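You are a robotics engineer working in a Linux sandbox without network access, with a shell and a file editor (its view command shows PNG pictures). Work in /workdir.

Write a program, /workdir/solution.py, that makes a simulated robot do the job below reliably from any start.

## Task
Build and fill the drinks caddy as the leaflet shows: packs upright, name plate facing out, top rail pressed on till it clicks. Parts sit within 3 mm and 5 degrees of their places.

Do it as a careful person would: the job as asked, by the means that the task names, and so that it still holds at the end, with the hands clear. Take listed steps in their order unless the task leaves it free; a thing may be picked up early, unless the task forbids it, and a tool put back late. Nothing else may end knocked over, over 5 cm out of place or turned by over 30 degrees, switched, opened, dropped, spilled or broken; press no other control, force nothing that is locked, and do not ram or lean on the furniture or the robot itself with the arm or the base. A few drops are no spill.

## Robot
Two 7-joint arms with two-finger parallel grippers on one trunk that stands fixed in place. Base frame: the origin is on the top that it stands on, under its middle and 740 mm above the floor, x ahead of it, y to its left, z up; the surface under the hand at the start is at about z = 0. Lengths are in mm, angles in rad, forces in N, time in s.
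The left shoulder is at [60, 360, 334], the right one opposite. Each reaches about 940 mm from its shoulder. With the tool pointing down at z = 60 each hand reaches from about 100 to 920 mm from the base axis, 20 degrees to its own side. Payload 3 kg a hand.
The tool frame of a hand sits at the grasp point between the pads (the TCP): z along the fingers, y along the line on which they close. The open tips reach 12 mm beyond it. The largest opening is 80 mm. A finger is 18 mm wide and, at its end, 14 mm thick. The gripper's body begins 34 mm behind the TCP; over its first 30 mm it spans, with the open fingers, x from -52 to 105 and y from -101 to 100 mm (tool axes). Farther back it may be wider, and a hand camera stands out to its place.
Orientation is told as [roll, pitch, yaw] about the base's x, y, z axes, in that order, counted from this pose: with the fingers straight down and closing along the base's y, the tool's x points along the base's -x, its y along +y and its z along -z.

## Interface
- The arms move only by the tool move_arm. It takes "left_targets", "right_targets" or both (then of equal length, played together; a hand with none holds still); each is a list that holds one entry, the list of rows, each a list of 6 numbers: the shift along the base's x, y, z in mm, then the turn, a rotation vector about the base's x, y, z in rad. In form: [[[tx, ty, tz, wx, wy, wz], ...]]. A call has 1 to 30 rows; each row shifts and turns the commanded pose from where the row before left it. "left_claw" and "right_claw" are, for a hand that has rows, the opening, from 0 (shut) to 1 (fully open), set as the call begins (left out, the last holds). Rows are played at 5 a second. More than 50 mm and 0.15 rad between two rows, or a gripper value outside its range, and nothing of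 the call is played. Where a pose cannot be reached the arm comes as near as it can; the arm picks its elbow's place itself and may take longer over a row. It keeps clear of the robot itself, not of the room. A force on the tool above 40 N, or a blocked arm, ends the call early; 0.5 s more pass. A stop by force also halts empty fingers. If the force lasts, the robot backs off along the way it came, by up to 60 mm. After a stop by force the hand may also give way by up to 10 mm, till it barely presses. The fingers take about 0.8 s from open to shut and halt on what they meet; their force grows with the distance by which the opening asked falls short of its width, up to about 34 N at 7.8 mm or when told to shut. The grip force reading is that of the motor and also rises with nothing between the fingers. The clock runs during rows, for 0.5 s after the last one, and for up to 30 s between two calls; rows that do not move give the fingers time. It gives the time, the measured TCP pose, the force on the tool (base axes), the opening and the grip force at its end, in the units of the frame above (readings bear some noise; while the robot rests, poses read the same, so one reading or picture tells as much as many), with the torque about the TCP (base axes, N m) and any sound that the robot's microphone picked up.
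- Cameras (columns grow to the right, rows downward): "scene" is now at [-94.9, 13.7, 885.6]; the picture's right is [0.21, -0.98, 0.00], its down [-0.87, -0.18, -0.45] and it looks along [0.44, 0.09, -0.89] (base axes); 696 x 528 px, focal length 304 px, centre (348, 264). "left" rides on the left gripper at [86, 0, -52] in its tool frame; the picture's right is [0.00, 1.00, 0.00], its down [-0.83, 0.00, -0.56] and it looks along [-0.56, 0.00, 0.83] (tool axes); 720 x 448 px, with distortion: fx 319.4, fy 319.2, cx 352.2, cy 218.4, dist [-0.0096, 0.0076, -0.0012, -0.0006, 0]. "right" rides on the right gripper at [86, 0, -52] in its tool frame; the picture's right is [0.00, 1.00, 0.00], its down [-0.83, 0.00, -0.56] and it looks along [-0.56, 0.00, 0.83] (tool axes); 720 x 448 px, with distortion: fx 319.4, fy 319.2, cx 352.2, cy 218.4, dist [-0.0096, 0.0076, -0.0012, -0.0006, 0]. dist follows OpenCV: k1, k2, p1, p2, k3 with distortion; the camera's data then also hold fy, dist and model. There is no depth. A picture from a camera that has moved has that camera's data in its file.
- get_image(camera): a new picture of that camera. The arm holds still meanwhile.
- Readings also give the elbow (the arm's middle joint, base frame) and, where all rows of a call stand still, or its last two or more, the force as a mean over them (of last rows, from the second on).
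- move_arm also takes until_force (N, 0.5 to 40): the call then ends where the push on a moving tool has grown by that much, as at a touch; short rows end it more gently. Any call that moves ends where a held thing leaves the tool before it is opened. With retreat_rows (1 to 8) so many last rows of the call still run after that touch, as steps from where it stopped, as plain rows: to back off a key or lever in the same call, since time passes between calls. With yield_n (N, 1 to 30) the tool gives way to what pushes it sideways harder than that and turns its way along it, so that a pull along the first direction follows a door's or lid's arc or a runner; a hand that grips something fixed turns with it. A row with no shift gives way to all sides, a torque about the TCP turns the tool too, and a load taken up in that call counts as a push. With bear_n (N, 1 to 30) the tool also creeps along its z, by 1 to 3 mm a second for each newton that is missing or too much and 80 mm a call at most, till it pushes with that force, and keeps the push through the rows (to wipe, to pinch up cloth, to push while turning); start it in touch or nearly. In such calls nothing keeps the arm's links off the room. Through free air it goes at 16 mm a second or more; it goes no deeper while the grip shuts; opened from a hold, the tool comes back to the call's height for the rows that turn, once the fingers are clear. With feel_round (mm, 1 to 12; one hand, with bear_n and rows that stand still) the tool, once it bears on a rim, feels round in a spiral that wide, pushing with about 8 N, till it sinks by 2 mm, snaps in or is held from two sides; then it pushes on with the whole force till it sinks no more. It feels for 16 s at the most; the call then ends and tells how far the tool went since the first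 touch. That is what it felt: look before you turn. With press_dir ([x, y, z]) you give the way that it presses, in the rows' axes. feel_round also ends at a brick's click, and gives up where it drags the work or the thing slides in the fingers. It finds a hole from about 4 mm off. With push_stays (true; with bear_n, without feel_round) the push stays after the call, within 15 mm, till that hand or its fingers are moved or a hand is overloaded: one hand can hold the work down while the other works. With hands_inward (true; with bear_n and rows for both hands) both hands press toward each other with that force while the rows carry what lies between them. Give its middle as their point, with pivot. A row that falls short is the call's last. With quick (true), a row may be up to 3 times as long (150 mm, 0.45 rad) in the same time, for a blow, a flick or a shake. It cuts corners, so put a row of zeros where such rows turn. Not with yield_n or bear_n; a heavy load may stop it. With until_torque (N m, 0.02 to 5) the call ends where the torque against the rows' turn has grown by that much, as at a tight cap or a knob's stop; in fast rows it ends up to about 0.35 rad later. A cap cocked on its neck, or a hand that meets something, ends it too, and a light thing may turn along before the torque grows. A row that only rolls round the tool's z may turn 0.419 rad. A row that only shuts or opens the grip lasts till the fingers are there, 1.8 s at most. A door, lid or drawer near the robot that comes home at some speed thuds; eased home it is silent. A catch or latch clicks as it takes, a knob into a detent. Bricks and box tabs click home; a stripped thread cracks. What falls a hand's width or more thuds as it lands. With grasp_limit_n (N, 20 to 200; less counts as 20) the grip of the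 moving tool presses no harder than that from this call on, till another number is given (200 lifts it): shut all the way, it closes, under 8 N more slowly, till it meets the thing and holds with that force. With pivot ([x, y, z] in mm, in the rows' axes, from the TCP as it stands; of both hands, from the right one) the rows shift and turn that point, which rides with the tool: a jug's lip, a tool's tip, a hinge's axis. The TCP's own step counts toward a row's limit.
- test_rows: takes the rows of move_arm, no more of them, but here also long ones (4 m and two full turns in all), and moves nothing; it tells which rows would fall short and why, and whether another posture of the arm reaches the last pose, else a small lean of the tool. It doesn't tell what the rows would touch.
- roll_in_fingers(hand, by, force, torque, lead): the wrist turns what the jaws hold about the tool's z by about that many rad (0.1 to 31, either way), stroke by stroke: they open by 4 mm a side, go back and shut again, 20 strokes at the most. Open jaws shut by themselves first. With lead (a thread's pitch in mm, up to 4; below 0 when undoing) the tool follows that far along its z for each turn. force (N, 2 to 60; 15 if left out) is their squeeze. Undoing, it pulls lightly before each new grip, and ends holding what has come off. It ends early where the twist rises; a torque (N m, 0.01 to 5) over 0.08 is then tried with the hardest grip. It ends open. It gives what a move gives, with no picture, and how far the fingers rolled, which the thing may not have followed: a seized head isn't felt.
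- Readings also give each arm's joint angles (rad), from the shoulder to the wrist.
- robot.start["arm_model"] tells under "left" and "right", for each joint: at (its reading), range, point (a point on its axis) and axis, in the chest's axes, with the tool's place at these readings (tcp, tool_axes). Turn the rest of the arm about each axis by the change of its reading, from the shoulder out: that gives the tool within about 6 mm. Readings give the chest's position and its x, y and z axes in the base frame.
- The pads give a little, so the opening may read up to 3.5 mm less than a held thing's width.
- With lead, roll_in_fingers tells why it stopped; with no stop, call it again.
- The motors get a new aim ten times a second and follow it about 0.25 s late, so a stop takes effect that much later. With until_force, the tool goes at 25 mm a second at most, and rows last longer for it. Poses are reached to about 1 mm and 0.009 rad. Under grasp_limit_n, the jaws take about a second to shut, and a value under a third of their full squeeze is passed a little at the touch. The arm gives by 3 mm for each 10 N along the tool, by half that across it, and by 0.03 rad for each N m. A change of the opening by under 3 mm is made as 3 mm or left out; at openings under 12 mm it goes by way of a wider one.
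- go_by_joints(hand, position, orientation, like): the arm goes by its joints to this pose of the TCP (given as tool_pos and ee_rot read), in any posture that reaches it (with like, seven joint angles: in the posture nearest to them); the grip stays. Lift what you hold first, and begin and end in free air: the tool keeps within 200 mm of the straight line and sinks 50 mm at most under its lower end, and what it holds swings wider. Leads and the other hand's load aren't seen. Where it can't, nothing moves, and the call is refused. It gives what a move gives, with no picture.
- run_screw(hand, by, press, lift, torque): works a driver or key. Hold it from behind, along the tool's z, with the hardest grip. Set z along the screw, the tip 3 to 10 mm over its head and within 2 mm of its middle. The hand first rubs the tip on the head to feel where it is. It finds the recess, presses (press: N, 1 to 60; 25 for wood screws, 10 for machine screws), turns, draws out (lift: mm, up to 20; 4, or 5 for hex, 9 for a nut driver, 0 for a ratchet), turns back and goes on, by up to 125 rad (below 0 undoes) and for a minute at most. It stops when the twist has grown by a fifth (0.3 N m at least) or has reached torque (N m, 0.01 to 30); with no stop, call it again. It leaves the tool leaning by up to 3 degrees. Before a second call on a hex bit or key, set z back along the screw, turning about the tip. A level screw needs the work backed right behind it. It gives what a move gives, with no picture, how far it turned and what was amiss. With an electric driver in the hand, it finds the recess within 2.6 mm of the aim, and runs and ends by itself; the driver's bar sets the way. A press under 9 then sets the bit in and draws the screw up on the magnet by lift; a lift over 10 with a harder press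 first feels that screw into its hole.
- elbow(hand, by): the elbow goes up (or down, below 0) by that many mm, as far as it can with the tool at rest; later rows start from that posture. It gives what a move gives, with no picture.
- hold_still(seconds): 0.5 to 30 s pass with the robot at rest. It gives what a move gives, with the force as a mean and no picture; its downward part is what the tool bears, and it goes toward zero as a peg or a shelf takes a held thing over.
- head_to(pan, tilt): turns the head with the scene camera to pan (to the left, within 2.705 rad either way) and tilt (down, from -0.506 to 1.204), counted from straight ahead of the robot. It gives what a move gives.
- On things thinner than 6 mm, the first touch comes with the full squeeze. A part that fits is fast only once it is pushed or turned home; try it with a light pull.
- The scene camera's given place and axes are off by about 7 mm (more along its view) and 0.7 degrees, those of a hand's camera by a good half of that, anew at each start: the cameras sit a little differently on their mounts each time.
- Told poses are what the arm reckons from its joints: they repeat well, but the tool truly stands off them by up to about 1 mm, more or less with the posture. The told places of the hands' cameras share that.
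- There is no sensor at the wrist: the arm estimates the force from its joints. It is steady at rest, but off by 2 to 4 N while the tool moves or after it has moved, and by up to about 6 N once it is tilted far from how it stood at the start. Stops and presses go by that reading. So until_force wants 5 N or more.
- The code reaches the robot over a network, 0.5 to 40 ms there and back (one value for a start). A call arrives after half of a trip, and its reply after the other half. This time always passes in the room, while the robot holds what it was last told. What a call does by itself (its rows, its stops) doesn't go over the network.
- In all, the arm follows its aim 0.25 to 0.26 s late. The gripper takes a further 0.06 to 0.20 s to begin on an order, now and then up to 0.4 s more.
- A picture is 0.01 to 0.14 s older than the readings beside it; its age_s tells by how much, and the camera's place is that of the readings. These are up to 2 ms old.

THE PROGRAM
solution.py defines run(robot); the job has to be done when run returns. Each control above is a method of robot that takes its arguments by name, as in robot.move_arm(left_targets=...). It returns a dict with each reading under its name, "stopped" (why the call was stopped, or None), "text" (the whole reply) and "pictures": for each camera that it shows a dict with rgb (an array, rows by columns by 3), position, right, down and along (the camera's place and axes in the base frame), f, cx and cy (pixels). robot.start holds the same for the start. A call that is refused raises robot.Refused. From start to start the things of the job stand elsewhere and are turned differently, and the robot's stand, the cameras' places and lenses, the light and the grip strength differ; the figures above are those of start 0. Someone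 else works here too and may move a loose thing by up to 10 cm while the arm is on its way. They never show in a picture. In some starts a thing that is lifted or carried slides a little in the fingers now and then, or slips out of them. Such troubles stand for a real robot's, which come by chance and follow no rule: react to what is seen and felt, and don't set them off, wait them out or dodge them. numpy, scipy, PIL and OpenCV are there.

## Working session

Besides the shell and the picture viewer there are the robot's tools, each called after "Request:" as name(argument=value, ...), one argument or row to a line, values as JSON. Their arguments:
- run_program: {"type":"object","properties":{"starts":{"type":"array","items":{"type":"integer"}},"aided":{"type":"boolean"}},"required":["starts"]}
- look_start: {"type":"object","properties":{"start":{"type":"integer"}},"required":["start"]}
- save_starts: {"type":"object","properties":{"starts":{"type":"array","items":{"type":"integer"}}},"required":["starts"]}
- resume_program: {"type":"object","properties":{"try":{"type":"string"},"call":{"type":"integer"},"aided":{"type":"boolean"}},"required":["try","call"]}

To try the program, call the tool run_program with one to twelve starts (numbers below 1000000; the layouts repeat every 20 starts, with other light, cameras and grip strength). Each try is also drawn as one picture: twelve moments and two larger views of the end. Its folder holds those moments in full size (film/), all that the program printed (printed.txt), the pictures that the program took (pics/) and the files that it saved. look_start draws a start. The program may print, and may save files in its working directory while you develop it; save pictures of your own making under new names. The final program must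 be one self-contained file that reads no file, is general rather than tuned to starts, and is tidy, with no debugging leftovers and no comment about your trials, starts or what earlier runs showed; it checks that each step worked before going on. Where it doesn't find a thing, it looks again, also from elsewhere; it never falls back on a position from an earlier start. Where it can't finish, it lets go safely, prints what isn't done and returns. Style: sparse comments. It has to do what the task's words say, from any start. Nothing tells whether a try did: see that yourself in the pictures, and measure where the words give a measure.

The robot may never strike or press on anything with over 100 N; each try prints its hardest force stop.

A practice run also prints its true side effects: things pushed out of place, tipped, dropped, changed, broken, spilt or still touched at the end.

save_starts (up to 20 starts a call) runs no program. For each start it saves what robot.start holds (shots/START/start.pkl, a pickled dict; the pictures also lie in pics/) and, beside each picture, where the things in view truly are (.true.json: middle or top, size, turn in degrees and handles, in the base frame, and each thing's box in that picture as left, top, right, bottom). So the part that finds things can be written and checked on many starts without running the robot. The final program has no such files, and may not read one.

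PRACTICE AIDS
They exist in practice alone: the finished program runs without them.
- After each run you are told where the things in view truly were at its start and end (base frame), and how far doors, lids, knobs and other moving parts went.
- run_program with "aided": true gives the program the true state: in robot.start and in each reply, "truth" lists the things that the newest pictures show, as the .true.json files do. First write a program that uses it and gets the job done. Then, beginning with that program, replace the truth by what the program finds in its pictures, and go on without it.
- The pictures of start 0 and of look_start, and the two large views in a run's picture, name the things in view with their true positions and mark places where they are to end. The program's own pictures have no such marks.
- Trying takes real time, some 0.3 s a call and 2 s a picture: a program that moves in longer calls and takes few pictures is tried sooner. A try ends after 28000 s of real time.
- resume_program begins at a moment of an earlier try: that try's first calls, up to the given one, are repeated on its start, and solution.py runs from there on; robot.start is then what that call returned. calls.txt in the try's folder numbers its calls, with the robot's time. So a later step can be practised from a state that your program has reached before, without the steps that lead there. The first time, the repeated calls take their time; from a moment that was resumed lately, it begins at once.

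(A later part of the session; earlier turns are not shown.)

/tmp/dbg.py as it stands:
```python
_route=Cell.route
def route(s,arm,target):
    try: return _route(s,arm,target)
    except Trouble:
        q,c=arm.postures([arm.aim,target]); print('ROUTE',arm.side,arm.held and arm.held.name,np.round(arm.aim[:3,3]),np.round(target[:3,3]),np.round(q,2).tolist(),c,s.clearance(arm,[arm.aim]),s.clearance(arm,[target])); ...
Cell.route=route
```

```bash
cd /workdir && cat src/i_job.py; cat dev/slip2.py; cat dev/md.sh; cat dev/case.py; cat dev/tseek.py
```

```text
# ---------------------------------------------------------------- the job

# The heights at which a part that goes straight down changes between creeping and moving freely.
STRAIGHT_IN = {DIVIDER: (50, 43, 26, 19, 4, -3), PACK: (51, 43, 4, -3), RAIL: (40, 33, 18, 10)}
# Where else to try, along the camera's line of sight, in which a picture tells least.
SIDE_STEPS = {DIVIDER: (0, 2, -2), PACK: (0, 2.5, -2.5), RAIL: (0, 1.6, -1.6)}
# The height under which a part has passed all that it can catch on.
LOOSE_AT = {PLATE: 4.5, SIDE: 4.5, MIDDLE: 4.5, DIVIDER: 19.5, PACK: 20, RAIL: 3}


def either_way(x, y, z, yaw=0.0):
    return [flat(x, y, z, yaw), flat(x, y, z, yaw + PI)]


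def steps():
    """The leaflet's steps, each a list of tasks in free order: a name, a shape and the poses on the base that will do."""
    def row(flavours, y):
        return [(name, PACK, either_way(x, y, BASE_TOP)) for name, x in zip(flavours, CELL_X)]

    return [[("name plate", PLATE, [flat(0, PLATE_Y, GROOVE_FLOOR)])],
            [("long side", SIDE, either_way(0, y, GROOVE_FLOOR)) for y in (-SIDE_Y, SIDE_Y)],
            [("middle wall", MIDDLE, either_way(0, 0, GROOVE_FLOOR))],
            [("divider", DIVIDER, either_way(x, 0, BASE_TOP, PI / 2)) for x in NOTCH_X],
            row(BACK_ROW, ROW_Y), row(FRONT_ROW, -ROW_Y),
            [("top rail", RAIL, either_way(0, 0, WALL_TOP))]]


class Job(Handler):
    def __init__(self, robot):
        super().__init__(robot)
        self.todo = steps()

    def goals(self, homes):
        return [self.base.T @ home for home in homes]

    def easiest(self, tasks):
        """Shares out the parts among the tasks; gives the task with the least in its way, and its part."""
        def distance(task):
            return min(norm((self.goals(task[2])[0][:3, 3] - arm.shoulder)[:2]) for arm in self.arms.values())

        tasks = sorted(tasks, key=distance)
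        # Close to a shoulder the hand has to lean over the next cells, so they stay empty till then.
        if tasks[0][1] is PACK and distance(tasks[0]) < 250:
            del tasks[1:]
        things = [thing for thing in self.loose() if any(thing.name == task[0] for task in tasks)]
        cost, blocked = np.full((2, len(tasks), len(things)), 999.0)
        for (i, (name, _, homes)), (j, thing) in itertools.product(enumerate(tasks), enumerate(things)):
            if thing.name == name:
                grip, blocking = self.choose(thing, self.goals(homes))
                cost[i, j] = grip.cost if grip else 99
                blocked[i, j] = sum(1 if other.shape is PACK else 9 for other in blocking) if grip else 99
        i, j = min(zip(*linear_sum_assignment(cost ** 2 + 30 * (blocked % 9))), key=lambda pair: blocked[pair])
        return tasks[i], things[j]

    def work(self):
        self.survey()
        setbacks = 0
        while self.todo:
            try:
                self.empty_hands()
                self.find_lost()
                task, thing = self.easiest(self.todo[0])
                self.install(thing, task[2])
            except Trouble as trouble:
                setbacks += 1
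                if setbacks > 12:
                    raise
                print("Trying again:", trouble)
                continue
            self.todo[0] = [other for other in self.todo[0] if other is not task]
            self.todo, setbacks = [step for step in self.todo if step], 0

    def install(self, thing, homes):
        """Takes a part and puts it in its place, trying again for as long as it is still in hand."""
        if thing.shape is PLATE:
            self.read_plate(thing)
        if thing.shape is PACK and self.choose(thing, self.goals(homes))[0] is None:
            self.set_aside(thing)
        if not self.fetch(thing, lambda: self.goals(homes)):
            self.drag(thing, self.goals(homes))
            raise Trouble("the %s lay where no grip suited it" % thing.name)
        for attempt in range(6):
            try:
                if attempt:
                    self.inspect(self.holder(thing))
                grip = self.ready(thing, self.goals(homes), LOOSE_AT[thing.shape])
                home = min(homes, key=lambda home: norm(gap(self.base.T @ home, grip.goal)[3:]))
                return self.insert(grip.arm, home)
            except Trouble as trouble:
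                if not self.holder(thing):
                    raise
                print("Trying again:", trouble)
        raise Trouble("the %s would not go in" % thing.name)

    def aim(self, arm, home, trusting=False):
        """Hovers over the place and measures base and load in the same picture."""
        shape, before = arm.held.shape, self.base.T
        self.travel(arm, shifted(before @ home, EZ * AIMING_HEIGHTS[shape][0]) @ arm.grasp)
        view = arm.look()
        if self.has_slid(arm, 0.6, view):
            raise Trouble("it may have slid in the fingers")
        seen = self.spot([view], self.base)
        tipped = [wall for wall in self.things if shape is DIVIDER and wall.shape is SIDE and self.leans([view], wall)]
        if tipped or not (seen or trusting):
            self.park(arm)
            for wall in tipped:
                self.right(self.other(arm), wall)
            if not seen:
                self.find_again(self.base)
            if trusting or norm(gap(before, self.base.T) * (1, 1, 1, 0, 0, 130)) > 4:
                raise Trouble("the caddy is not as it was")
            return self.aim(arm, home, True)
        for height in AIMING_HEIGHTS[shape][1:]:
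            if arm.follow(line(arm.aim, shifted(self.base.T @ home, EZ * height) @ arm.grasp, 5, 0.03), rest=2, until_force=10):
                self.withdraw(arm)
                raise Trouble("something is in its way")
            view = arm.look()
            self.feel_grasp(arm, view)
            self.spot([view], self.base, 1.2)

    def right(self, arm, wall):
        """Stands a tipped long side upright again by pinching its top."""
        for grip in self.picks(wall, arm)[:1]:
            top = shifted(wall.T @ grip.grasp, EZ * (SIDE.hi[2] + 3 - grip.grasp[2, 3]))
            self.travel(arm, shifted(top, EZ * HOVER), 31)
            if not arm.follow(line(arm.aim, top, 5), until_force=10):
                for opening in (20, 12, 0, 14):
                    arm.rows([STILL], opening)
            self.withdraw(arm)

    def align(self, arm, target, point, tolerance):
        """Brings a point of the load to where the target would put it. The joints stick, so each try comes from one side."""
        run_up = np.r_[2.5 * np.cross(EZ, arm.outward(target)) + 7 * EZ, 0, 0, 0.02]
        step = gap(arm.aim, target)
        for _ in range(5):
            arm.rows([step + run_up, STILL, -run_up * (1, 1, 0.4, 1, 1, 1), -run_up * (0, 0, 0.6, 0, 0, 0), STILL])
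            turn = gap(arm.T, target)[5]
            error = apply(target, point) - apply(arm.T, point)
            if norm(error[:2]) < tolerance and abs(turn) < tolerance / 70:
                break
            step = np.r_[error - np.cross(EZ * turn, arm.T[:3, :3] @ point), 0, 0, turn]

    def creep(self, arm, poses, force):
        """Goes on from where the tool is as the poses go on from the first, slowly where they lie close."""
        way = poses[:1] + [T for a, b in zip(poses, poses[1:]) for T in line(a, b, 5 if norm(gap(a, b)[:3]) > 14 else 1.8, 0.02)]
        return arm.rows([gap(a, b) for a, b in zip(way, way[1:])], until_force=force)

    def approach(self, arm, target, point, tolerance):
        above = shifted(target, EZ * 7)
        if arm.aim[2, 3] > above[2, 3] and arm.follow(line(arm.aim, above, 5, 0.03), until_force=10):
            self.withdraw(arm)
            raise Trouble("something is in its way")
        self.align(arm, target, apply(inv(arm.grasp), point), tolerance)

    def height(self, arm, goal, point=(0, 0, 0)):
        return apply(inv(goal) @ arm.T @ inv(arm.grasp), point)[2]

    def tip_in(self, arm, goal):
        """Sets one end of a wall into its groove, pushes it to the groove's end and lowers the rest."""
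        length = 2 * arm.held.shape.hi[0]
        lead = np.sign(arm.grasp[0, 3] + 30 * arm.grasp[0, 0])
        corner = EX * lead * length / 2

        def tipped(ahead, aside, z, rise):
            return goal @ pose(corner + (lead * ahead, aside, z), rot(EY * lead * rise / length)) @ pose(-corner) @ arm.grasp

        for aside in (0, 0.8, -0.8, 1.6, -1.6):
            self.approach(arm, tipped(-3, aside, GROOVE_DEPTH + 4, 11), corner, 0.35)
            self.creep(arm, [tipped(-3, aside, z, 11) for z in (GROOVE_DEPTH + 4, 4, -4)], 7)
            if self.height(arm, goal, corner) < GROOVE_DEPTH / 2:
                break
        else:
            return
        self.creep(arm, [tipped(ahead, 0, z, rise) for ahead, z, rise in
                         ((-3, 0, 11), (-2, 2.5, 11), (1.5, 2.5, 9), (2.2, 2.5, 6), (2.9, 2.5, 3), (3.2, 2, 0), (3.2, -4, 0))], 14)

    def lowest(self, arm, goal):
        """How far down the load can come before the hand meets something."""
        obstacles = self.obstacles()
        return next(z for z in np.r_[-3:60:0.5]
                    if z > 59 or separation(hand(shifted(goal, EZ * max(z, 0)) @ arm.grasp, arm.opening), obstacles, 1) > 0.3)

    def rock(self, arm, across):
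        """Bears lightly on the bevels of the notches and moves to and fro, which lines up the walls."""
        strokes = ((0, 1.5), (1.7, 0.2), (-3.4, 0.2), (4.2, 0.3), (-5, 0.3), (2.5, 0.5))
        rows = [np.r_[(across * aside - EZ * down) / 2, 0, 0, 0] for aside, down in strokes for _ in range(2)]
        arm.rows(rows + [STILL], until_force=22)

    def slide_in(self, arm, goal):
        """Lowers the load straight into its place; where it lands on a rim, tries a little to the sides."""
        shape = arm.held.shape
        heights = np.maximum(STRAIGHT_IN[shape], self.lowest(arm, goal))
        depthwise = (goal @ arm.grasp)[:3, 0] * (1, 1, 0)
        depthwise /= norm(depthwise)

        def descend(aside, heights):
            stopped = self.creep(arm, [shifted(goal, EZ * z + aside) @ arm.grasp for z in heights], 12)
            return not stopped or self.height(arm, goal) < max(heights[-1], 0) + 2.5

        for aside in np.outer(SIDE_STEPS[shape], depthwise):
            start = shifted(goal, EZ * heights[0] + aside) @ arm.grasp
            self.approach(arm, start, np.zeros(3), 0.6 if shape is PACK else 0.4)
            if descend(aside, heights):
                return
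            if shape is DIVIDER and self.height(arm, goal) < NOTCH_DEPTH - BEVEL:
                self.rock(arm, goal[:3, 1])
                high = self.height(arm, goal)
                if descend(aside, [high, *heights[heights < high], heights[-1]]):
                    return
            high = self.height(arm, goal)
            if high < LOOSE_AT[shape] + 1:
                return
            arm.shift(EZ * (heights[0] - high), 8, rest=1)

    def insert(self, arm, home):
        thing, shape = arm.held, arm.held.shape
        self.aim(arm, home)
        goal = self.base.T @ home
        if shape in STRAIGHT_IN:
            self.slide_in(arm, goal)
        else:
            self.tip_in(arm, goal)
        if shape is RAIL:
            self.press(arm, goal)
        high = self.height(arm, goal)
        if high > LOOSE_AT[shape] + 1:
            arm.shift(EZ * (min(AIMING_HEIGHTS[shape][0], 70) - high), 10)
            raise Trouble("it stopped %.0f mm above its place" % high)
        self.let_go(arm, LET_GO_BY if shape is PACK else 6)
        self.check(arm, thing, home)
        if shape is PLATE:
            self.read_plate(thing)
            if norm(gap(self.base.T @ home, thing.T)[3:]) > 1:
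                raise Trouble("the name plate is the wrong way round")
        thing.T, thing.home = self.base.T @ home, home

    def press(self, arm, goal):
        """Pushes the rail home; it has to be heard to click."""
        clicks = arm.clicks
        for force in (33, 38):
            if self.height(arm, goal) < PEG_HEIGHT - 1:
                arm.shift(-EZ * (self.height(arm, goal) + 12), 1.2, until_force=force)
            if arm.clicks > clicks:
                return
        arm.shift(EZ * 40, 10)
        raise Trouble("it did not click")

    def tamp(self, arm, thing, high):
        """Pushes a part that stands high in its place down with the shut fingers."""
        arm, T = self.fingertip([arm], thing, np.outer((12, -high), EZ))
        if arm:
            self.travel(arm, shifted(T, 12 * EZ), 0)
            arm.shift(-EZ * (high + 16), 2, until_force=12)
            self.withdraw(arm)

    def sits(self, views, thing, home):
        """Tells whether the pictures show the thing in its place; if not, notes where they show it."""
        shape, screens, goal = thing.shape, self.screens(thing), self.base.T @ home
        seated = fit(views, shape, goal, (1.5, 1.5, 1, 0.02, 0.01, 0.02), screens, (3, 2, 1.3, 1))
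        other = fit(views, shape, snap(views, shape, shifted(goal, 6 * EZ), (3, 3, 12, 0, 0, 0), screens), ANYHOW, screens)
        score, doubt = (support(views, shape, T, screens, 2) for T in (seated, other))
        error = gap(goal, other)
        near = norm(error[:2]) < 3.5 and abs(error[2]) < 2.2 and norm(error[3:]) < 0.07
        if score > max(SEEN - 0.1, doubt - 0.15) or (near and doubt > SEEN - 0.1):
            thing.T = goal
            return True
        thing.T, thing.lost = other, doubt < SEEN
        return False

    def check(self, arm, thing, home):
        """Looks whether a part sits in its place, a second time from aside before believing that it does not."""
        thing.T = self.base.T @ home
        for attempt in range(3):
            views = [arm.look()] if thing.shape is PACK and not attempt else self.glance(arm, thing)
            self.spot(views, self.base, 3)
            thing.lost = False
            if self.sits(views, thing, home):
                return
            error = gap(self.base.T @ home, thing.T)
            if attempt == 1 and not thing.lost and norm(error[:2]) < 4 and 2 < error[2] < LOOSE_AT[thing.shape] + 2:
                self.tamp(arm, thing, error[2])
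                thing.T = self.base.T @ home
        raise Trouble("it does not sit in its place")

    def finish(self):
        try:
            self.empty_hands()
        except Trouble as trouble:
            print(trouble)
        for arm in self.arms.values():
            try:
                if arm.side not in self.parked:
                    self.park(arm)
            except Trouble as trouble:
                print(trouble)


def run(robot):
    job = Job(robot)
    try:
        job.work()
    except Trouble as trouble:
        print("Giving up:", trouble)
        print("Not done:", ", ".join(name for step in job.todo for name, _, _ in step))
    finally:
        job.finish()

# ---- test: let parts fall on the way to the caddy, and tip a wall
D.rng = None; D.dropped = []; D.aiming = False; D.tipped = False
DROPS = {PLATE: .4, SIDE: .3, MIDDLE: .6, DIVIDER: .18, PACK: .1, RAIL: .6}
def _rng(s):
    if D.rng is None: D.rng = np.random.default_rng(int(abs(s.base.T[0, 3]) * 1e6))
    return D.rng
@wrapm(Job, 'aim')
def _(o, s, arm, home, trusting=False):
    rng = _rng(s); thing = arm.held
    if thing not in D.dropped and rng.random() < DROPS[thing.shape]:
        D.dropped.append(thing); other = s.other(arm)
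        if other.side not in s.parked and not other.held: s.park(other)
        s.parked.discard(arm.side)
        path = s.route(arm, shifted(s.base.T @ home, EZ * AIMING_HEIGHTS[thing.shape][0]) @ arm.grasp)
        k = max(1, int(len(path) * rng.uniform(0.25, 1)))
        arm.follow(path[:k])
        arm.held = None
        arm.follow(path[k:k + 1], arm.opening + 14, rest=1)
        thing.T = arm.T @ inv(arm.grasp); thing.lost = True
        log('DROPPED', thing.name, k, 'of', len(path), P(thing.T), 'on base', P(inv(s.base.T) @ thing.T))
        raise Trouble('test drop')
    thing in D.dropped or D.dropped.append(thing)
    return o(s, arm, home, trusting)
@wrapm(Job, 'install')
def _(o, s, thing, homes):
    rng = _rng(s)
    if thing.shape is DIVIDER and not D.tipped:
        D.tipped = True
        if rng.random() < 0.4:
            wall = [t for t in s.things if t.shape is SIDE][int(rng.integers(2))]; arm = s.arms['left']
            grip = s.picks(wall, arm)[0]
            top = shifted(wall.T @ grip.grasp, EZ * (SIDE.hi[2] + 3 - grip.grasp[2, 3]))
            s.travel(arm, shifted(top, EZ * HOVER), 14); arm.follow(line(arm.aim, top, 5), until_force=10)
            arm.shift(s.base.T[:3, 1] * np.sign(wall.home[1, 3]) * 11, 1.5, until_force=8); arm.rows([STILL], 31); s.withdraw(arm)
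            log('DROPPED (tipped) wall', P(wall.home))
    return o(s, thing, homes)
#!/bin/bash
# md.sh [stop_after|None] [state.pkl] [extra.py]
cd /workdir
echo "D.stop_after = ${1:-None}" > /tmp/opt.py
if [ -n "$2" ] && [ "$2" != "-" ]; then python3 -c "
import base64,zlib,sys
print('D.state = %r' % base64.b64encode(zlib.compress(open('$2','rb').read())).decode())" >> /tmp/opt.py; fi
dev/mk.sh dev/dbg.py /tmp/opt.py $3
import re,time
def job_at(R,d,k):
    j=Job(FR(int(d.split('start')[1])%20)); j.robot.w=5
    th0=R.things(min(k for k in R.V if len(R.V[k]['things'])>=19))
    j.things=[Thing(a,sh,T) for a,sh,T,_,_ in th0]; j.outlines=j.trays(); j.racks=[Thing('rack',RACKS[t.shape],t.T) for t in j.things if t.shape in RACKS]
    for t,(_,_,T,home,lost) in zip(j.things,R.things(k)): t.T,t.lost,t.home=T,lost,home
    j.base=[t for t in j.things if t.shape is BASE][0]; j.leaflet=[t for t in j.things if t.shape is LEAFLET][0]
    j.parked={'left','right'}
    return j
def cases(run):
    for d in sorted(glob.glob('runs/%s_start*'%run)):
        if not os.path.exists(d+'/views.pkl'): continue
        try: R=Run(d)
        except Exception: continue
        L=open(d+'/log.txt').read().split('\n')
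        for i,l in enumerate(L):
            m=re.search(r'^\[(\d+) .*FIND AGAIN (.*) \[([^\]]*)\]',l)
            if not m or m[2]=='base': continue
            ks=[k for k in R.V if R.V[k]['call']>int(m[1])][:5]
            if len(ks)<5: continue
            end=next((x for x in L[i+1:] if 'found again' in x or 'FIND AGAIN' in x),'')
            yield d,R,m[2],np.array([float(x) for x in m[3].split()])[:3],ks,end.split('found again')[-1][:50] if 'found again' in end else 'NOT FOUND'
def load(d,name,ks):
    d='runs/'+d.replace('_','_start'); R=Run(d); j=job_at(R,d,ks[0])
    thing=next(t for t in j.things if t.name==name and t.lost)
    return j,thing,[R.view(k) for k in ks]
N=0; seen=set()
for run in os.environ.get('RUN','027').split(','):
  for d,R,name,at,ks,end in cases(run):
    key=(d,name,tuple(at.round()))
    if key in seen: continue
    seen.add(key); N+=1
    if N%int(os.environ.get('OF',1))!=int(os.environ.get('K',0)): continue
    t0=time.time(); j=job_at(R,d,ks[0])
    thing=min((t for t in j.things if t.name==name),key=lambda t:norm(t.T[:3,3]-at)); shape=thing.shape; thing.lost=True
    V=[R.view(k) for k in ks]; at=thing.middle*(1,1,0); reach=70+np.max(shape.hi-shape.lo)/2+50*(shape is PACK); region=[around(at[0],reach),around(at[1],reach)]
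    for o in j.loose():
        if not o.lost and norm((o.middle-at)[:2])<100: o.lost=support(V,o.shape,o.T,j.screens(o),1)<0.35
    (norm(j.base.middle-at)<150) and j.spot(V,j.base); screens=j.screens()+[(t.shape,t.T) for t in j.outlines]
    U=[unclaimed(v,screens) for v in V]
    found=[('L',T) for s,T in search(V, shape, region, 3, FLOORS, PACK_RESTS if shape is PACK else PART_RESTS, screens)]
    found+=[('F',T) for s,T in search_fallen(U, shape, region, screens)]
    found=sorted(((support(V,shape,T,screens),support(U,shape,T,screens),k,T) for k,T in found),key=lambda x:-x[0]-x[1])
    out='%s %s %d (%.0fs) was:%s\n'%(d[5:],name,ks[0],time.time()-t0,end); shown=[]
    for a,b,k,T in found:
        c=apply(T,(shape.lo+shape.hi)/2)
        if len(shown)<2 and all(norm(c-x)>8 for x in shown) and max(a,b)>.4: shown.append(c); out+="     %.2f %.2f %s %s\n"%(a,b,k,P(T).tolist())
    print(out,end='',flush=True)
```

```bash
cd /workdir && cat dev/ed.py && cat dev/rv.py && cat dev/fr.py | head -80 && cat dev/dbg.py
```

```text
def sub(f,a,b,cnt=1):
    f='/workdir/src/'+f; s=open(f).read(); assert a in s,(f,a); open(f,'w').write(s.replace(a,b,cnt))
def between(f,a,b,new):
    f='/workdir/src/'+f; s=open(f).read(); i=s.index(a); j=s.index(b,i+1) if b else len(s); open(f,'w').write(s[:i]+new+s[j:])
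import io
SHAPES={k:v for k,v in list(globals().items()) if isinstance(v,Shape)}
class Unpk(pickle.Unpickler):
    def persistent_load(s,k): return None if k in('robot','view') else SHAPES[k]
    def find_class(s,m,n): return (lambda name: globals()[name]) if n=='eval' else super().find_class(m,n)
class Run:
    def __init__(s,d):
        s.d=d; s.V=Unpk(open(d+'/views.pkl','rb')).load(); s.files=[f for f in sorted(glob.glob(d+'/pics/*_[lr]*.png'),key=lambda f:int(os.path.basename(f).split('_')[0])) if '/000_' not in f]
    def view(s,k,late=False):
        v=s.V[k]; a=FakeArm.__new__(FakeArm); a.__dict__.update(v)
        if late:
            w=[x for x in s.V.values() if x['side']==v['side']][-1]; a.mount_error=w['mount_error']; a.doubt=0
        if 'T' not in v: a.T=camera_pose(loadpic(s.files[k-1]))@inv(a.mount)
        V=View(loadpic(s.files[k-1]),a); V.info=v; return V
    def things(s,k): return [(n,SHAPES[sh] if isinstance(sh,str) else sh,T,home,lost) for n,sh,T,home,lost in s.V[k]['things']]
    def truth(s,k,name): return [t for t in s.V[k]['truth'] if name in t['name']]
def P(T): return np.r_[T[:3, 3], np.degrees(Rotation.from_matrix(T[:3, :3]).as_euler('xyz'))].round(1)
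class FR(FakeRobot):
    def move_arm(s,**k):
        for h in ('left','right'):
            if h+'_claw' in k: s.state[h+'_width']=k[h+'_claw']*80 or s.w-1
        return FakeRobot.move_arm(s,**k)


# ======== debugging wrapper
import json, time, pickle, base64, zlib, traceback, io, warnings
warnings.filterwarnings('ignore', 'Gimbal')
np.set_printoptions(precision=2, suppress=True, linewidth=200)
class D:
    calls = 0; t = 0; pics = 0; truth = {}; t0 = time.time(); n = 0; depth = 0; stop_after = None; state = None; overlays = True; troubles = 0; max_troubles = 60; limit = 6000
_log = open('log.txt', 'w')
def log(*a):
    print('[%d %.0fs r%.0f]' % (D.calls, D.t, time.time() - D.t0), *a, file=_log, flush=True)
def P(T): return np.r_[T[:3, 3], np.degrees(Rotation.from_matrix(T[:3, :3]).as_euler('xyz'))].round(1) if T is not None else None
def G(A, B):
    g = gap(A, B); return np.r_[g[:3], np.degrees(g[3:])].round(2)
_print = print
def print(*a, **k):
    if 'file' not in k:
        log('PRINT', *a); D.troubles += 1
        if D.troubles > D.max_troubles: D.max_troubles = 1e9; raise RuntimeError('too many troubles')
    _print(*a, **k)
class Spy:
    def __init__(s, r): s._r = r; s.start = r.start; s.Refused = r.Refused
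    def __getattr__(s, name):
        f = getattr(s._r, name)
        def g(*a, **k):
            if time.time() - D.t0 > D.limit: D.limit = 1e9; raise RuntimeError('real time limit')
            rep = f(*a, **k); D.calls += 1; D.t = rep.get('time_s', D.t)
            if name == 'get_image':
                D.pics += 1; tr = rep.get('truth')
                if tr: D.truth = tr if isinstance(tr, list) else tr['things']
            else:
                h = 'left' if 'left_targets' in k or k.get('hand') == 'left' else 'right'
                rows = k.get(h + '_targets', [[]])[0]
                extra = [l for l in rep['text'].split('\n') if not l.startswith(('left_', 'right_', 'time_s', 'chest', 'head pan', 'truth', 'stopped in', 'left joints', 'right joints'))]
                log('   ', name, h[0], len(rows), {a: (round(b, 2) if isinstance(b, float) else b) for a, b in k.items() if 'targets' not in a and a not in ('position', 'like', 'orientation')}, 'p', rep[h + '_tool_pos'], 'F', rep[h + '_force'], 'w', rep[h + '_width'], 'gf', rep[h + '_finger_force'], 'STOP %s' % rep['stopped'].replace('the force on the tool changed by as much as was asked', 'touch').split('; the commanded')[0][8:] if rep['stopped'] else '', ' | '.join(extra)[:300])
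            return rep
        return g
def _draw(v, items, screens=()):
    sc = 1.5; im = (255 * (v.rgb / 255) ** 0.8).astype(np.uint8); im = cv2.resize(im, None, fx=sc, fy=sc, interpolation=cv2.INTER_CUBIC)
    for shape, T in items:
        E = Edges(v, shape, T, 4, screens)
        if not E.count: continue
        off, r = E.match(1.5); ed = shape.outline(apply(inv(T), v.camera[:3, 3]))
        for k, o, rr in zip(E.index, off, r):
            uv = (v.project(apply(T, ed[k, :6].reshape(2, 3))) + .5) * sc - .5
            col = (0, 255, 0) if abs(o) < 0.7 and rr > .3 else (255, 255, 0) if abs(o) < 1.5 and rr > .3 else (255, 0, 0)
            m = uv.mean(0); uv = m + (uv - m) * 0.5
            cv2.line(im, tuple((uv[0] * 16).astype(int)), tuple((uv[1] * 16).astype(int)), col, 1, cv2.LINE_AA, 4)
    return np.ascontiguousarray(im[::-1, ::-1])
def overlay(tag, v, items, screens=()):
    if D.overlays: cv2.imwrite('o%03d_%s.jpg' % (getattr(v, 'pic', 0), tag.replace(' ', '')), _draw(v, items, screens)[..., ::-1], [1, 85])
def nearest(thing, T=None):
    T = thing.T if T is None else T
    if not D.truth: return ''
    c = apply(T, (thing.shape.lo + thing.shape.hi) / 2); t = min(D.truth, key=lambda t: norm(c - t['centre']))
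    return 'truth %s %s d=%s yaw %s tilt %s' % (t['name'], t['centre'], (c - t['centre']).round(1), t.get('yaw'), t.get('tilt'))
SHAPES = {k: v for k, v in list(globals().items()) if isinstance(v, Shape)}
class Pk(pickle.Pickler):
    def persistent_id(s, o):
        if isinstance(o, Spy): return 'robot'
        if isinstance(o, Shape):
            for k, v in SHAPES.items():
                if v is o: return k
        if isinstance(o, View): return 'view'
    def reducer_override(s, o):
        if isinstance(o, type) and globals().get(o.__name__) is o and o.__name__ in ('Job', 'Arm', 'Thing', 'Shape', 'Grip'): return eval, (o.__name__,)
        return NotImplemented
class Unpk(pickle.Unpickler):
    def persistent_load(s, k): return s.robot if k == 'robot' else None if k == 'view' else SHAPES[k]
    def find_class(s, m, n): return (lambda name: globals()[name]) if n == 'eval' else super().find_class(m, n)
def dump(o, name):
    b = io.BytesIO(); Pk(b).dump(o); open(name, 'wb').write(b.getvalue())
def wrapm(cls, name):
    def deco(f):
        if hasattr(cls, name):
            orig = getattr(cls, name); setattr(cls, name, lambda s, *a, **k: f(orig, s, *a, **k))
    return deco
@wrapm(Arm, 'rows')
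def _(o, s, *a, **k):
    r = o(s, *a, **k); log('      lag', G(s.aim, s.T), 'q', s.q); return r
_views = {}
@wrapm(Arm, 'look')
def _(o, s):
    v = o(s); v.pic = D.pics; D.last = v
    _views[v.pic] = dict(side=s.side, T=s.T, mount=s.mount, mount_error=s.mount_error, width=s.width, doubt=s.doubt, held=s.held and s.held.name, grasp=s.grasp, call=D.calls, truth=D.truth,
        things=[(t.name, [k for k, x in SHAPES.items() if x is t.shape][0], t.T, t.home, t.lost) for t in D.job.things])
    return v
@wrapm(Job, 'spot')
def _(o, s, views, thing, *a, **k):
    before = thing.T; r = o(s, views, thing, *a, **k)
    log('spot', thing.name, 'pic', views[0].pic, r, 'sup %.2f' % support(views, s.looks_of(thing), thing.T, s.screens(thing)), P(thing.T), 'moved', G(before, thing.T), nearest(thing))
    overlay('spot_' + thing.name, views[0], [(s.looks_of(thing), thing.T)], s.screens(thing))
    return r
@wrapm(Job, 'feel_grasp')
def _(o, s, arm, view, *a, **k):
    before = arm.grasp; r = o(s, arm, view, *a, **k); T = view.tool @ inv(arm.grasp)
    log('grasp', arm.held.name, 'pic', view.pic, 'sup %.2f' % r, 'change in tool', G(inv(before), inv(arm.grasp)), 'at', P(T), nearest(arm.held, T))
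    overlay('grasp_' + arm.held.name, view, [(arm.held.shape, T)])
    return r
@wrapm(Job, 'take')
def _(o, s, thing, grip, *a, **k):
    log('TAKE', thing.name, grip.arm.side, P(thing.T), 'grasp', P(grip.grasp), 'w', grip.width, 'cost %.1f' % grip.cost, 'goal', P(grip.goal)); r = o(s, thing, grip, *a, **k); log('taken', r); return r
@wrapm(Job, 'let_go')
def _(o, s, arm, *a, **k):
    if arm.held: log('let go', arm.held.name, 'on base', P(inv(s.base.T) @ arm.T @ inv(arm.grasp)))
    return o(s, arm, *a, **k)
@wrapm(Job, 'align')
def _(o, s, arm, target, *a, **k):
    log('align from', G(arm.T, target)); r = o(s, arm, target, *a, **k); log('align to', G(arm.T, target)); return r
@wrapm(Job, 'creep')
def _(o, s, arm, *a, **k):
    r = o(s, arm, *a, **k); log('crept to', P(inv(s.base.T) @ arm.T @ inv(arm.grasp))); return r
@wrapm(Job, 'check')
def _(o, s, arm, thing, home):
    ok = False
    try: o(s, arm, thing, home); ok = True
    finally: log('CHECKED', thing.name, ok, nearest(thing))
@wrapm(Job, 'read_plate')
def _(o, s, plate):
    T = plate.T; o(s, plate); log('PLATE read', G(T, plate.T))
_lettering = lettering
def lettering(*a):
    r = _lettering(*a); log('lettering', a[2], r and np.round(np.array(r, float), 3).tolist()); return r
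@wrapm(Job, 'drag')
def _(o, s, thing, goals):
    T = thing.T; log('DRAG', thing.name, P(T)); o(s, thing, goals); log('dragged', G(T, thing.T))
@wrapm(Job, 'lay_down')
def _(o, s, arm): log('LAY DOWN', arm.held.name); o(s, arm)
@wrapm(Job, 'hand_over')
def _(o, s, giver, *a, **k):
    log('HANDOVER from', giver.side, giver.held.name, P(giver.grasp)); return o(s, giver, *a, **k)
@wrapm(Job, 'close_on')
def _(o, s, thing, grip, away):
    log('close on', thing.name, grip.arm.side, P(thing.T), 'grasp', P(grip.grasp), nearest(thing))
    if away is not EZ: overlay('pass_' + thing.name, D.last, [(thing.shape, thing.T)])
    r = o(s, thing, grip, away); log('closed', r, P(grip.arm.grasp)); return r
@wrapm(Job, 'inspect')
def _(o, s, arm):
    log('INSPECT', arm.held.name, P(arm.grasp)); r = o(s, arm); log('inspected', P(arm.grasp)); return r
@wrapm(Job, 'unfold')
def _(o, s, arm): log('UNFOLD', arm.q); o(s, arm); log('unfolded', arm.q)
@wrapm(Job, 'straighten')
def _(o, s, a):
    q = a.q; o(s, a)
    if abs(q[2]) > 0.4: log('STRAIGHTEN', a.side, q, '->', a.q, 'lag', G(a.aim, a.T))
@wrapm(Job, 'tamp')
def _(o, s, arm, thing, high): log('TAMP', thing.name, high); o(s, arm, thing, high)
@wrapm(Job, 'sits')
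def _(o, s, views, thing, home):
    r = o(s, views, thing, home); log('sits', thing.name, r, 'pic', views[0].pic, 'lost', thing.lost, G(s.base.T @ home, thing.T)); overlay('sits_' + thing.name, views[0], [(thing.shape, thing.T)], s.screens(thing)); return r
@wrapm(Job, 'rock')
def _(o, s, arm, *a):
    r = o(s, arm, *a); log('ROCKED to', P(inv(s.base.T) @ arm.T @ inv(arm.grasp))); return r
@wrapm(Job, 'right')
def _(o, s, arm, wall): log('RIGHT WALL', arm.side, P(wall.home), len(s.picks(wall, arm))); o(s, arm, wall)
@wrapm(Job, 'set_down')
def _(o, s, thing, goals):
    log('SET DOWN', thing.name); return o(s, thing, goals)
@wrapm(Job, 'find_again')
def _(o, s, thing):
    log('FIND AGAIN', thing.name, P(thing.T)); o(s, thing); log('found again', P(thing.T), nearest(thing), 'lost:', [t.name for t in s.things if t.lost]); overlay('again_' + thing.name, D.last, [(thing.shape, thing.T)], s.screens(thing))
@wrapm(Job, 'go')
def _(o, s, arm, target, *a, **k):
    try: return o(s, arm, target, *a, **k)
    except Trouble: log('go failed', arm.side, P(target), 'at', P(arm.T), 'q', arm.q, 'planned', arm.postures([target])[0][0]); raise
@wrapm(Job, 'survey')
def _(o, s):
    o(s)
    for t in s.things: log('found', t.name, P(t.T))
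    for a in s.arms.values(): log('mount', a.side, G(np.eye(4), a.mount_error))
@wrapm(Job, 'easiest')
def _(o, s, *a):
    D.n += 1; dump(s, 'state_%04d.pkl' % D.calls); dump(_views, 'views.pkl')
    if D.stop_after is not None and D.n > D.stop_after: raise RuntimeError('debug stop')
    r = o(s, *a); log('=== INSTALL', r[1].name); return r
@wrapm(Job, '__init__')
def _(o, s, robot):
    D.job = s
    if D.state:
        u = Unpk(io.BytesIO(zlib.decompress(base64.b64decode(D.state)))); u.robot = robot; old = u.load(); s.__dict__.update(old.__dict__)
        type(s).survey = lambda s: None
    else: o(s, robot)
_run = run
def run(robot):
    try: _run(Spy(robot))
    except Exception:
        log(traceback.format_exc()); _print(traceback.format_exc()[-600:])
    dump(_views, 'views.pkl'); log('END')
```

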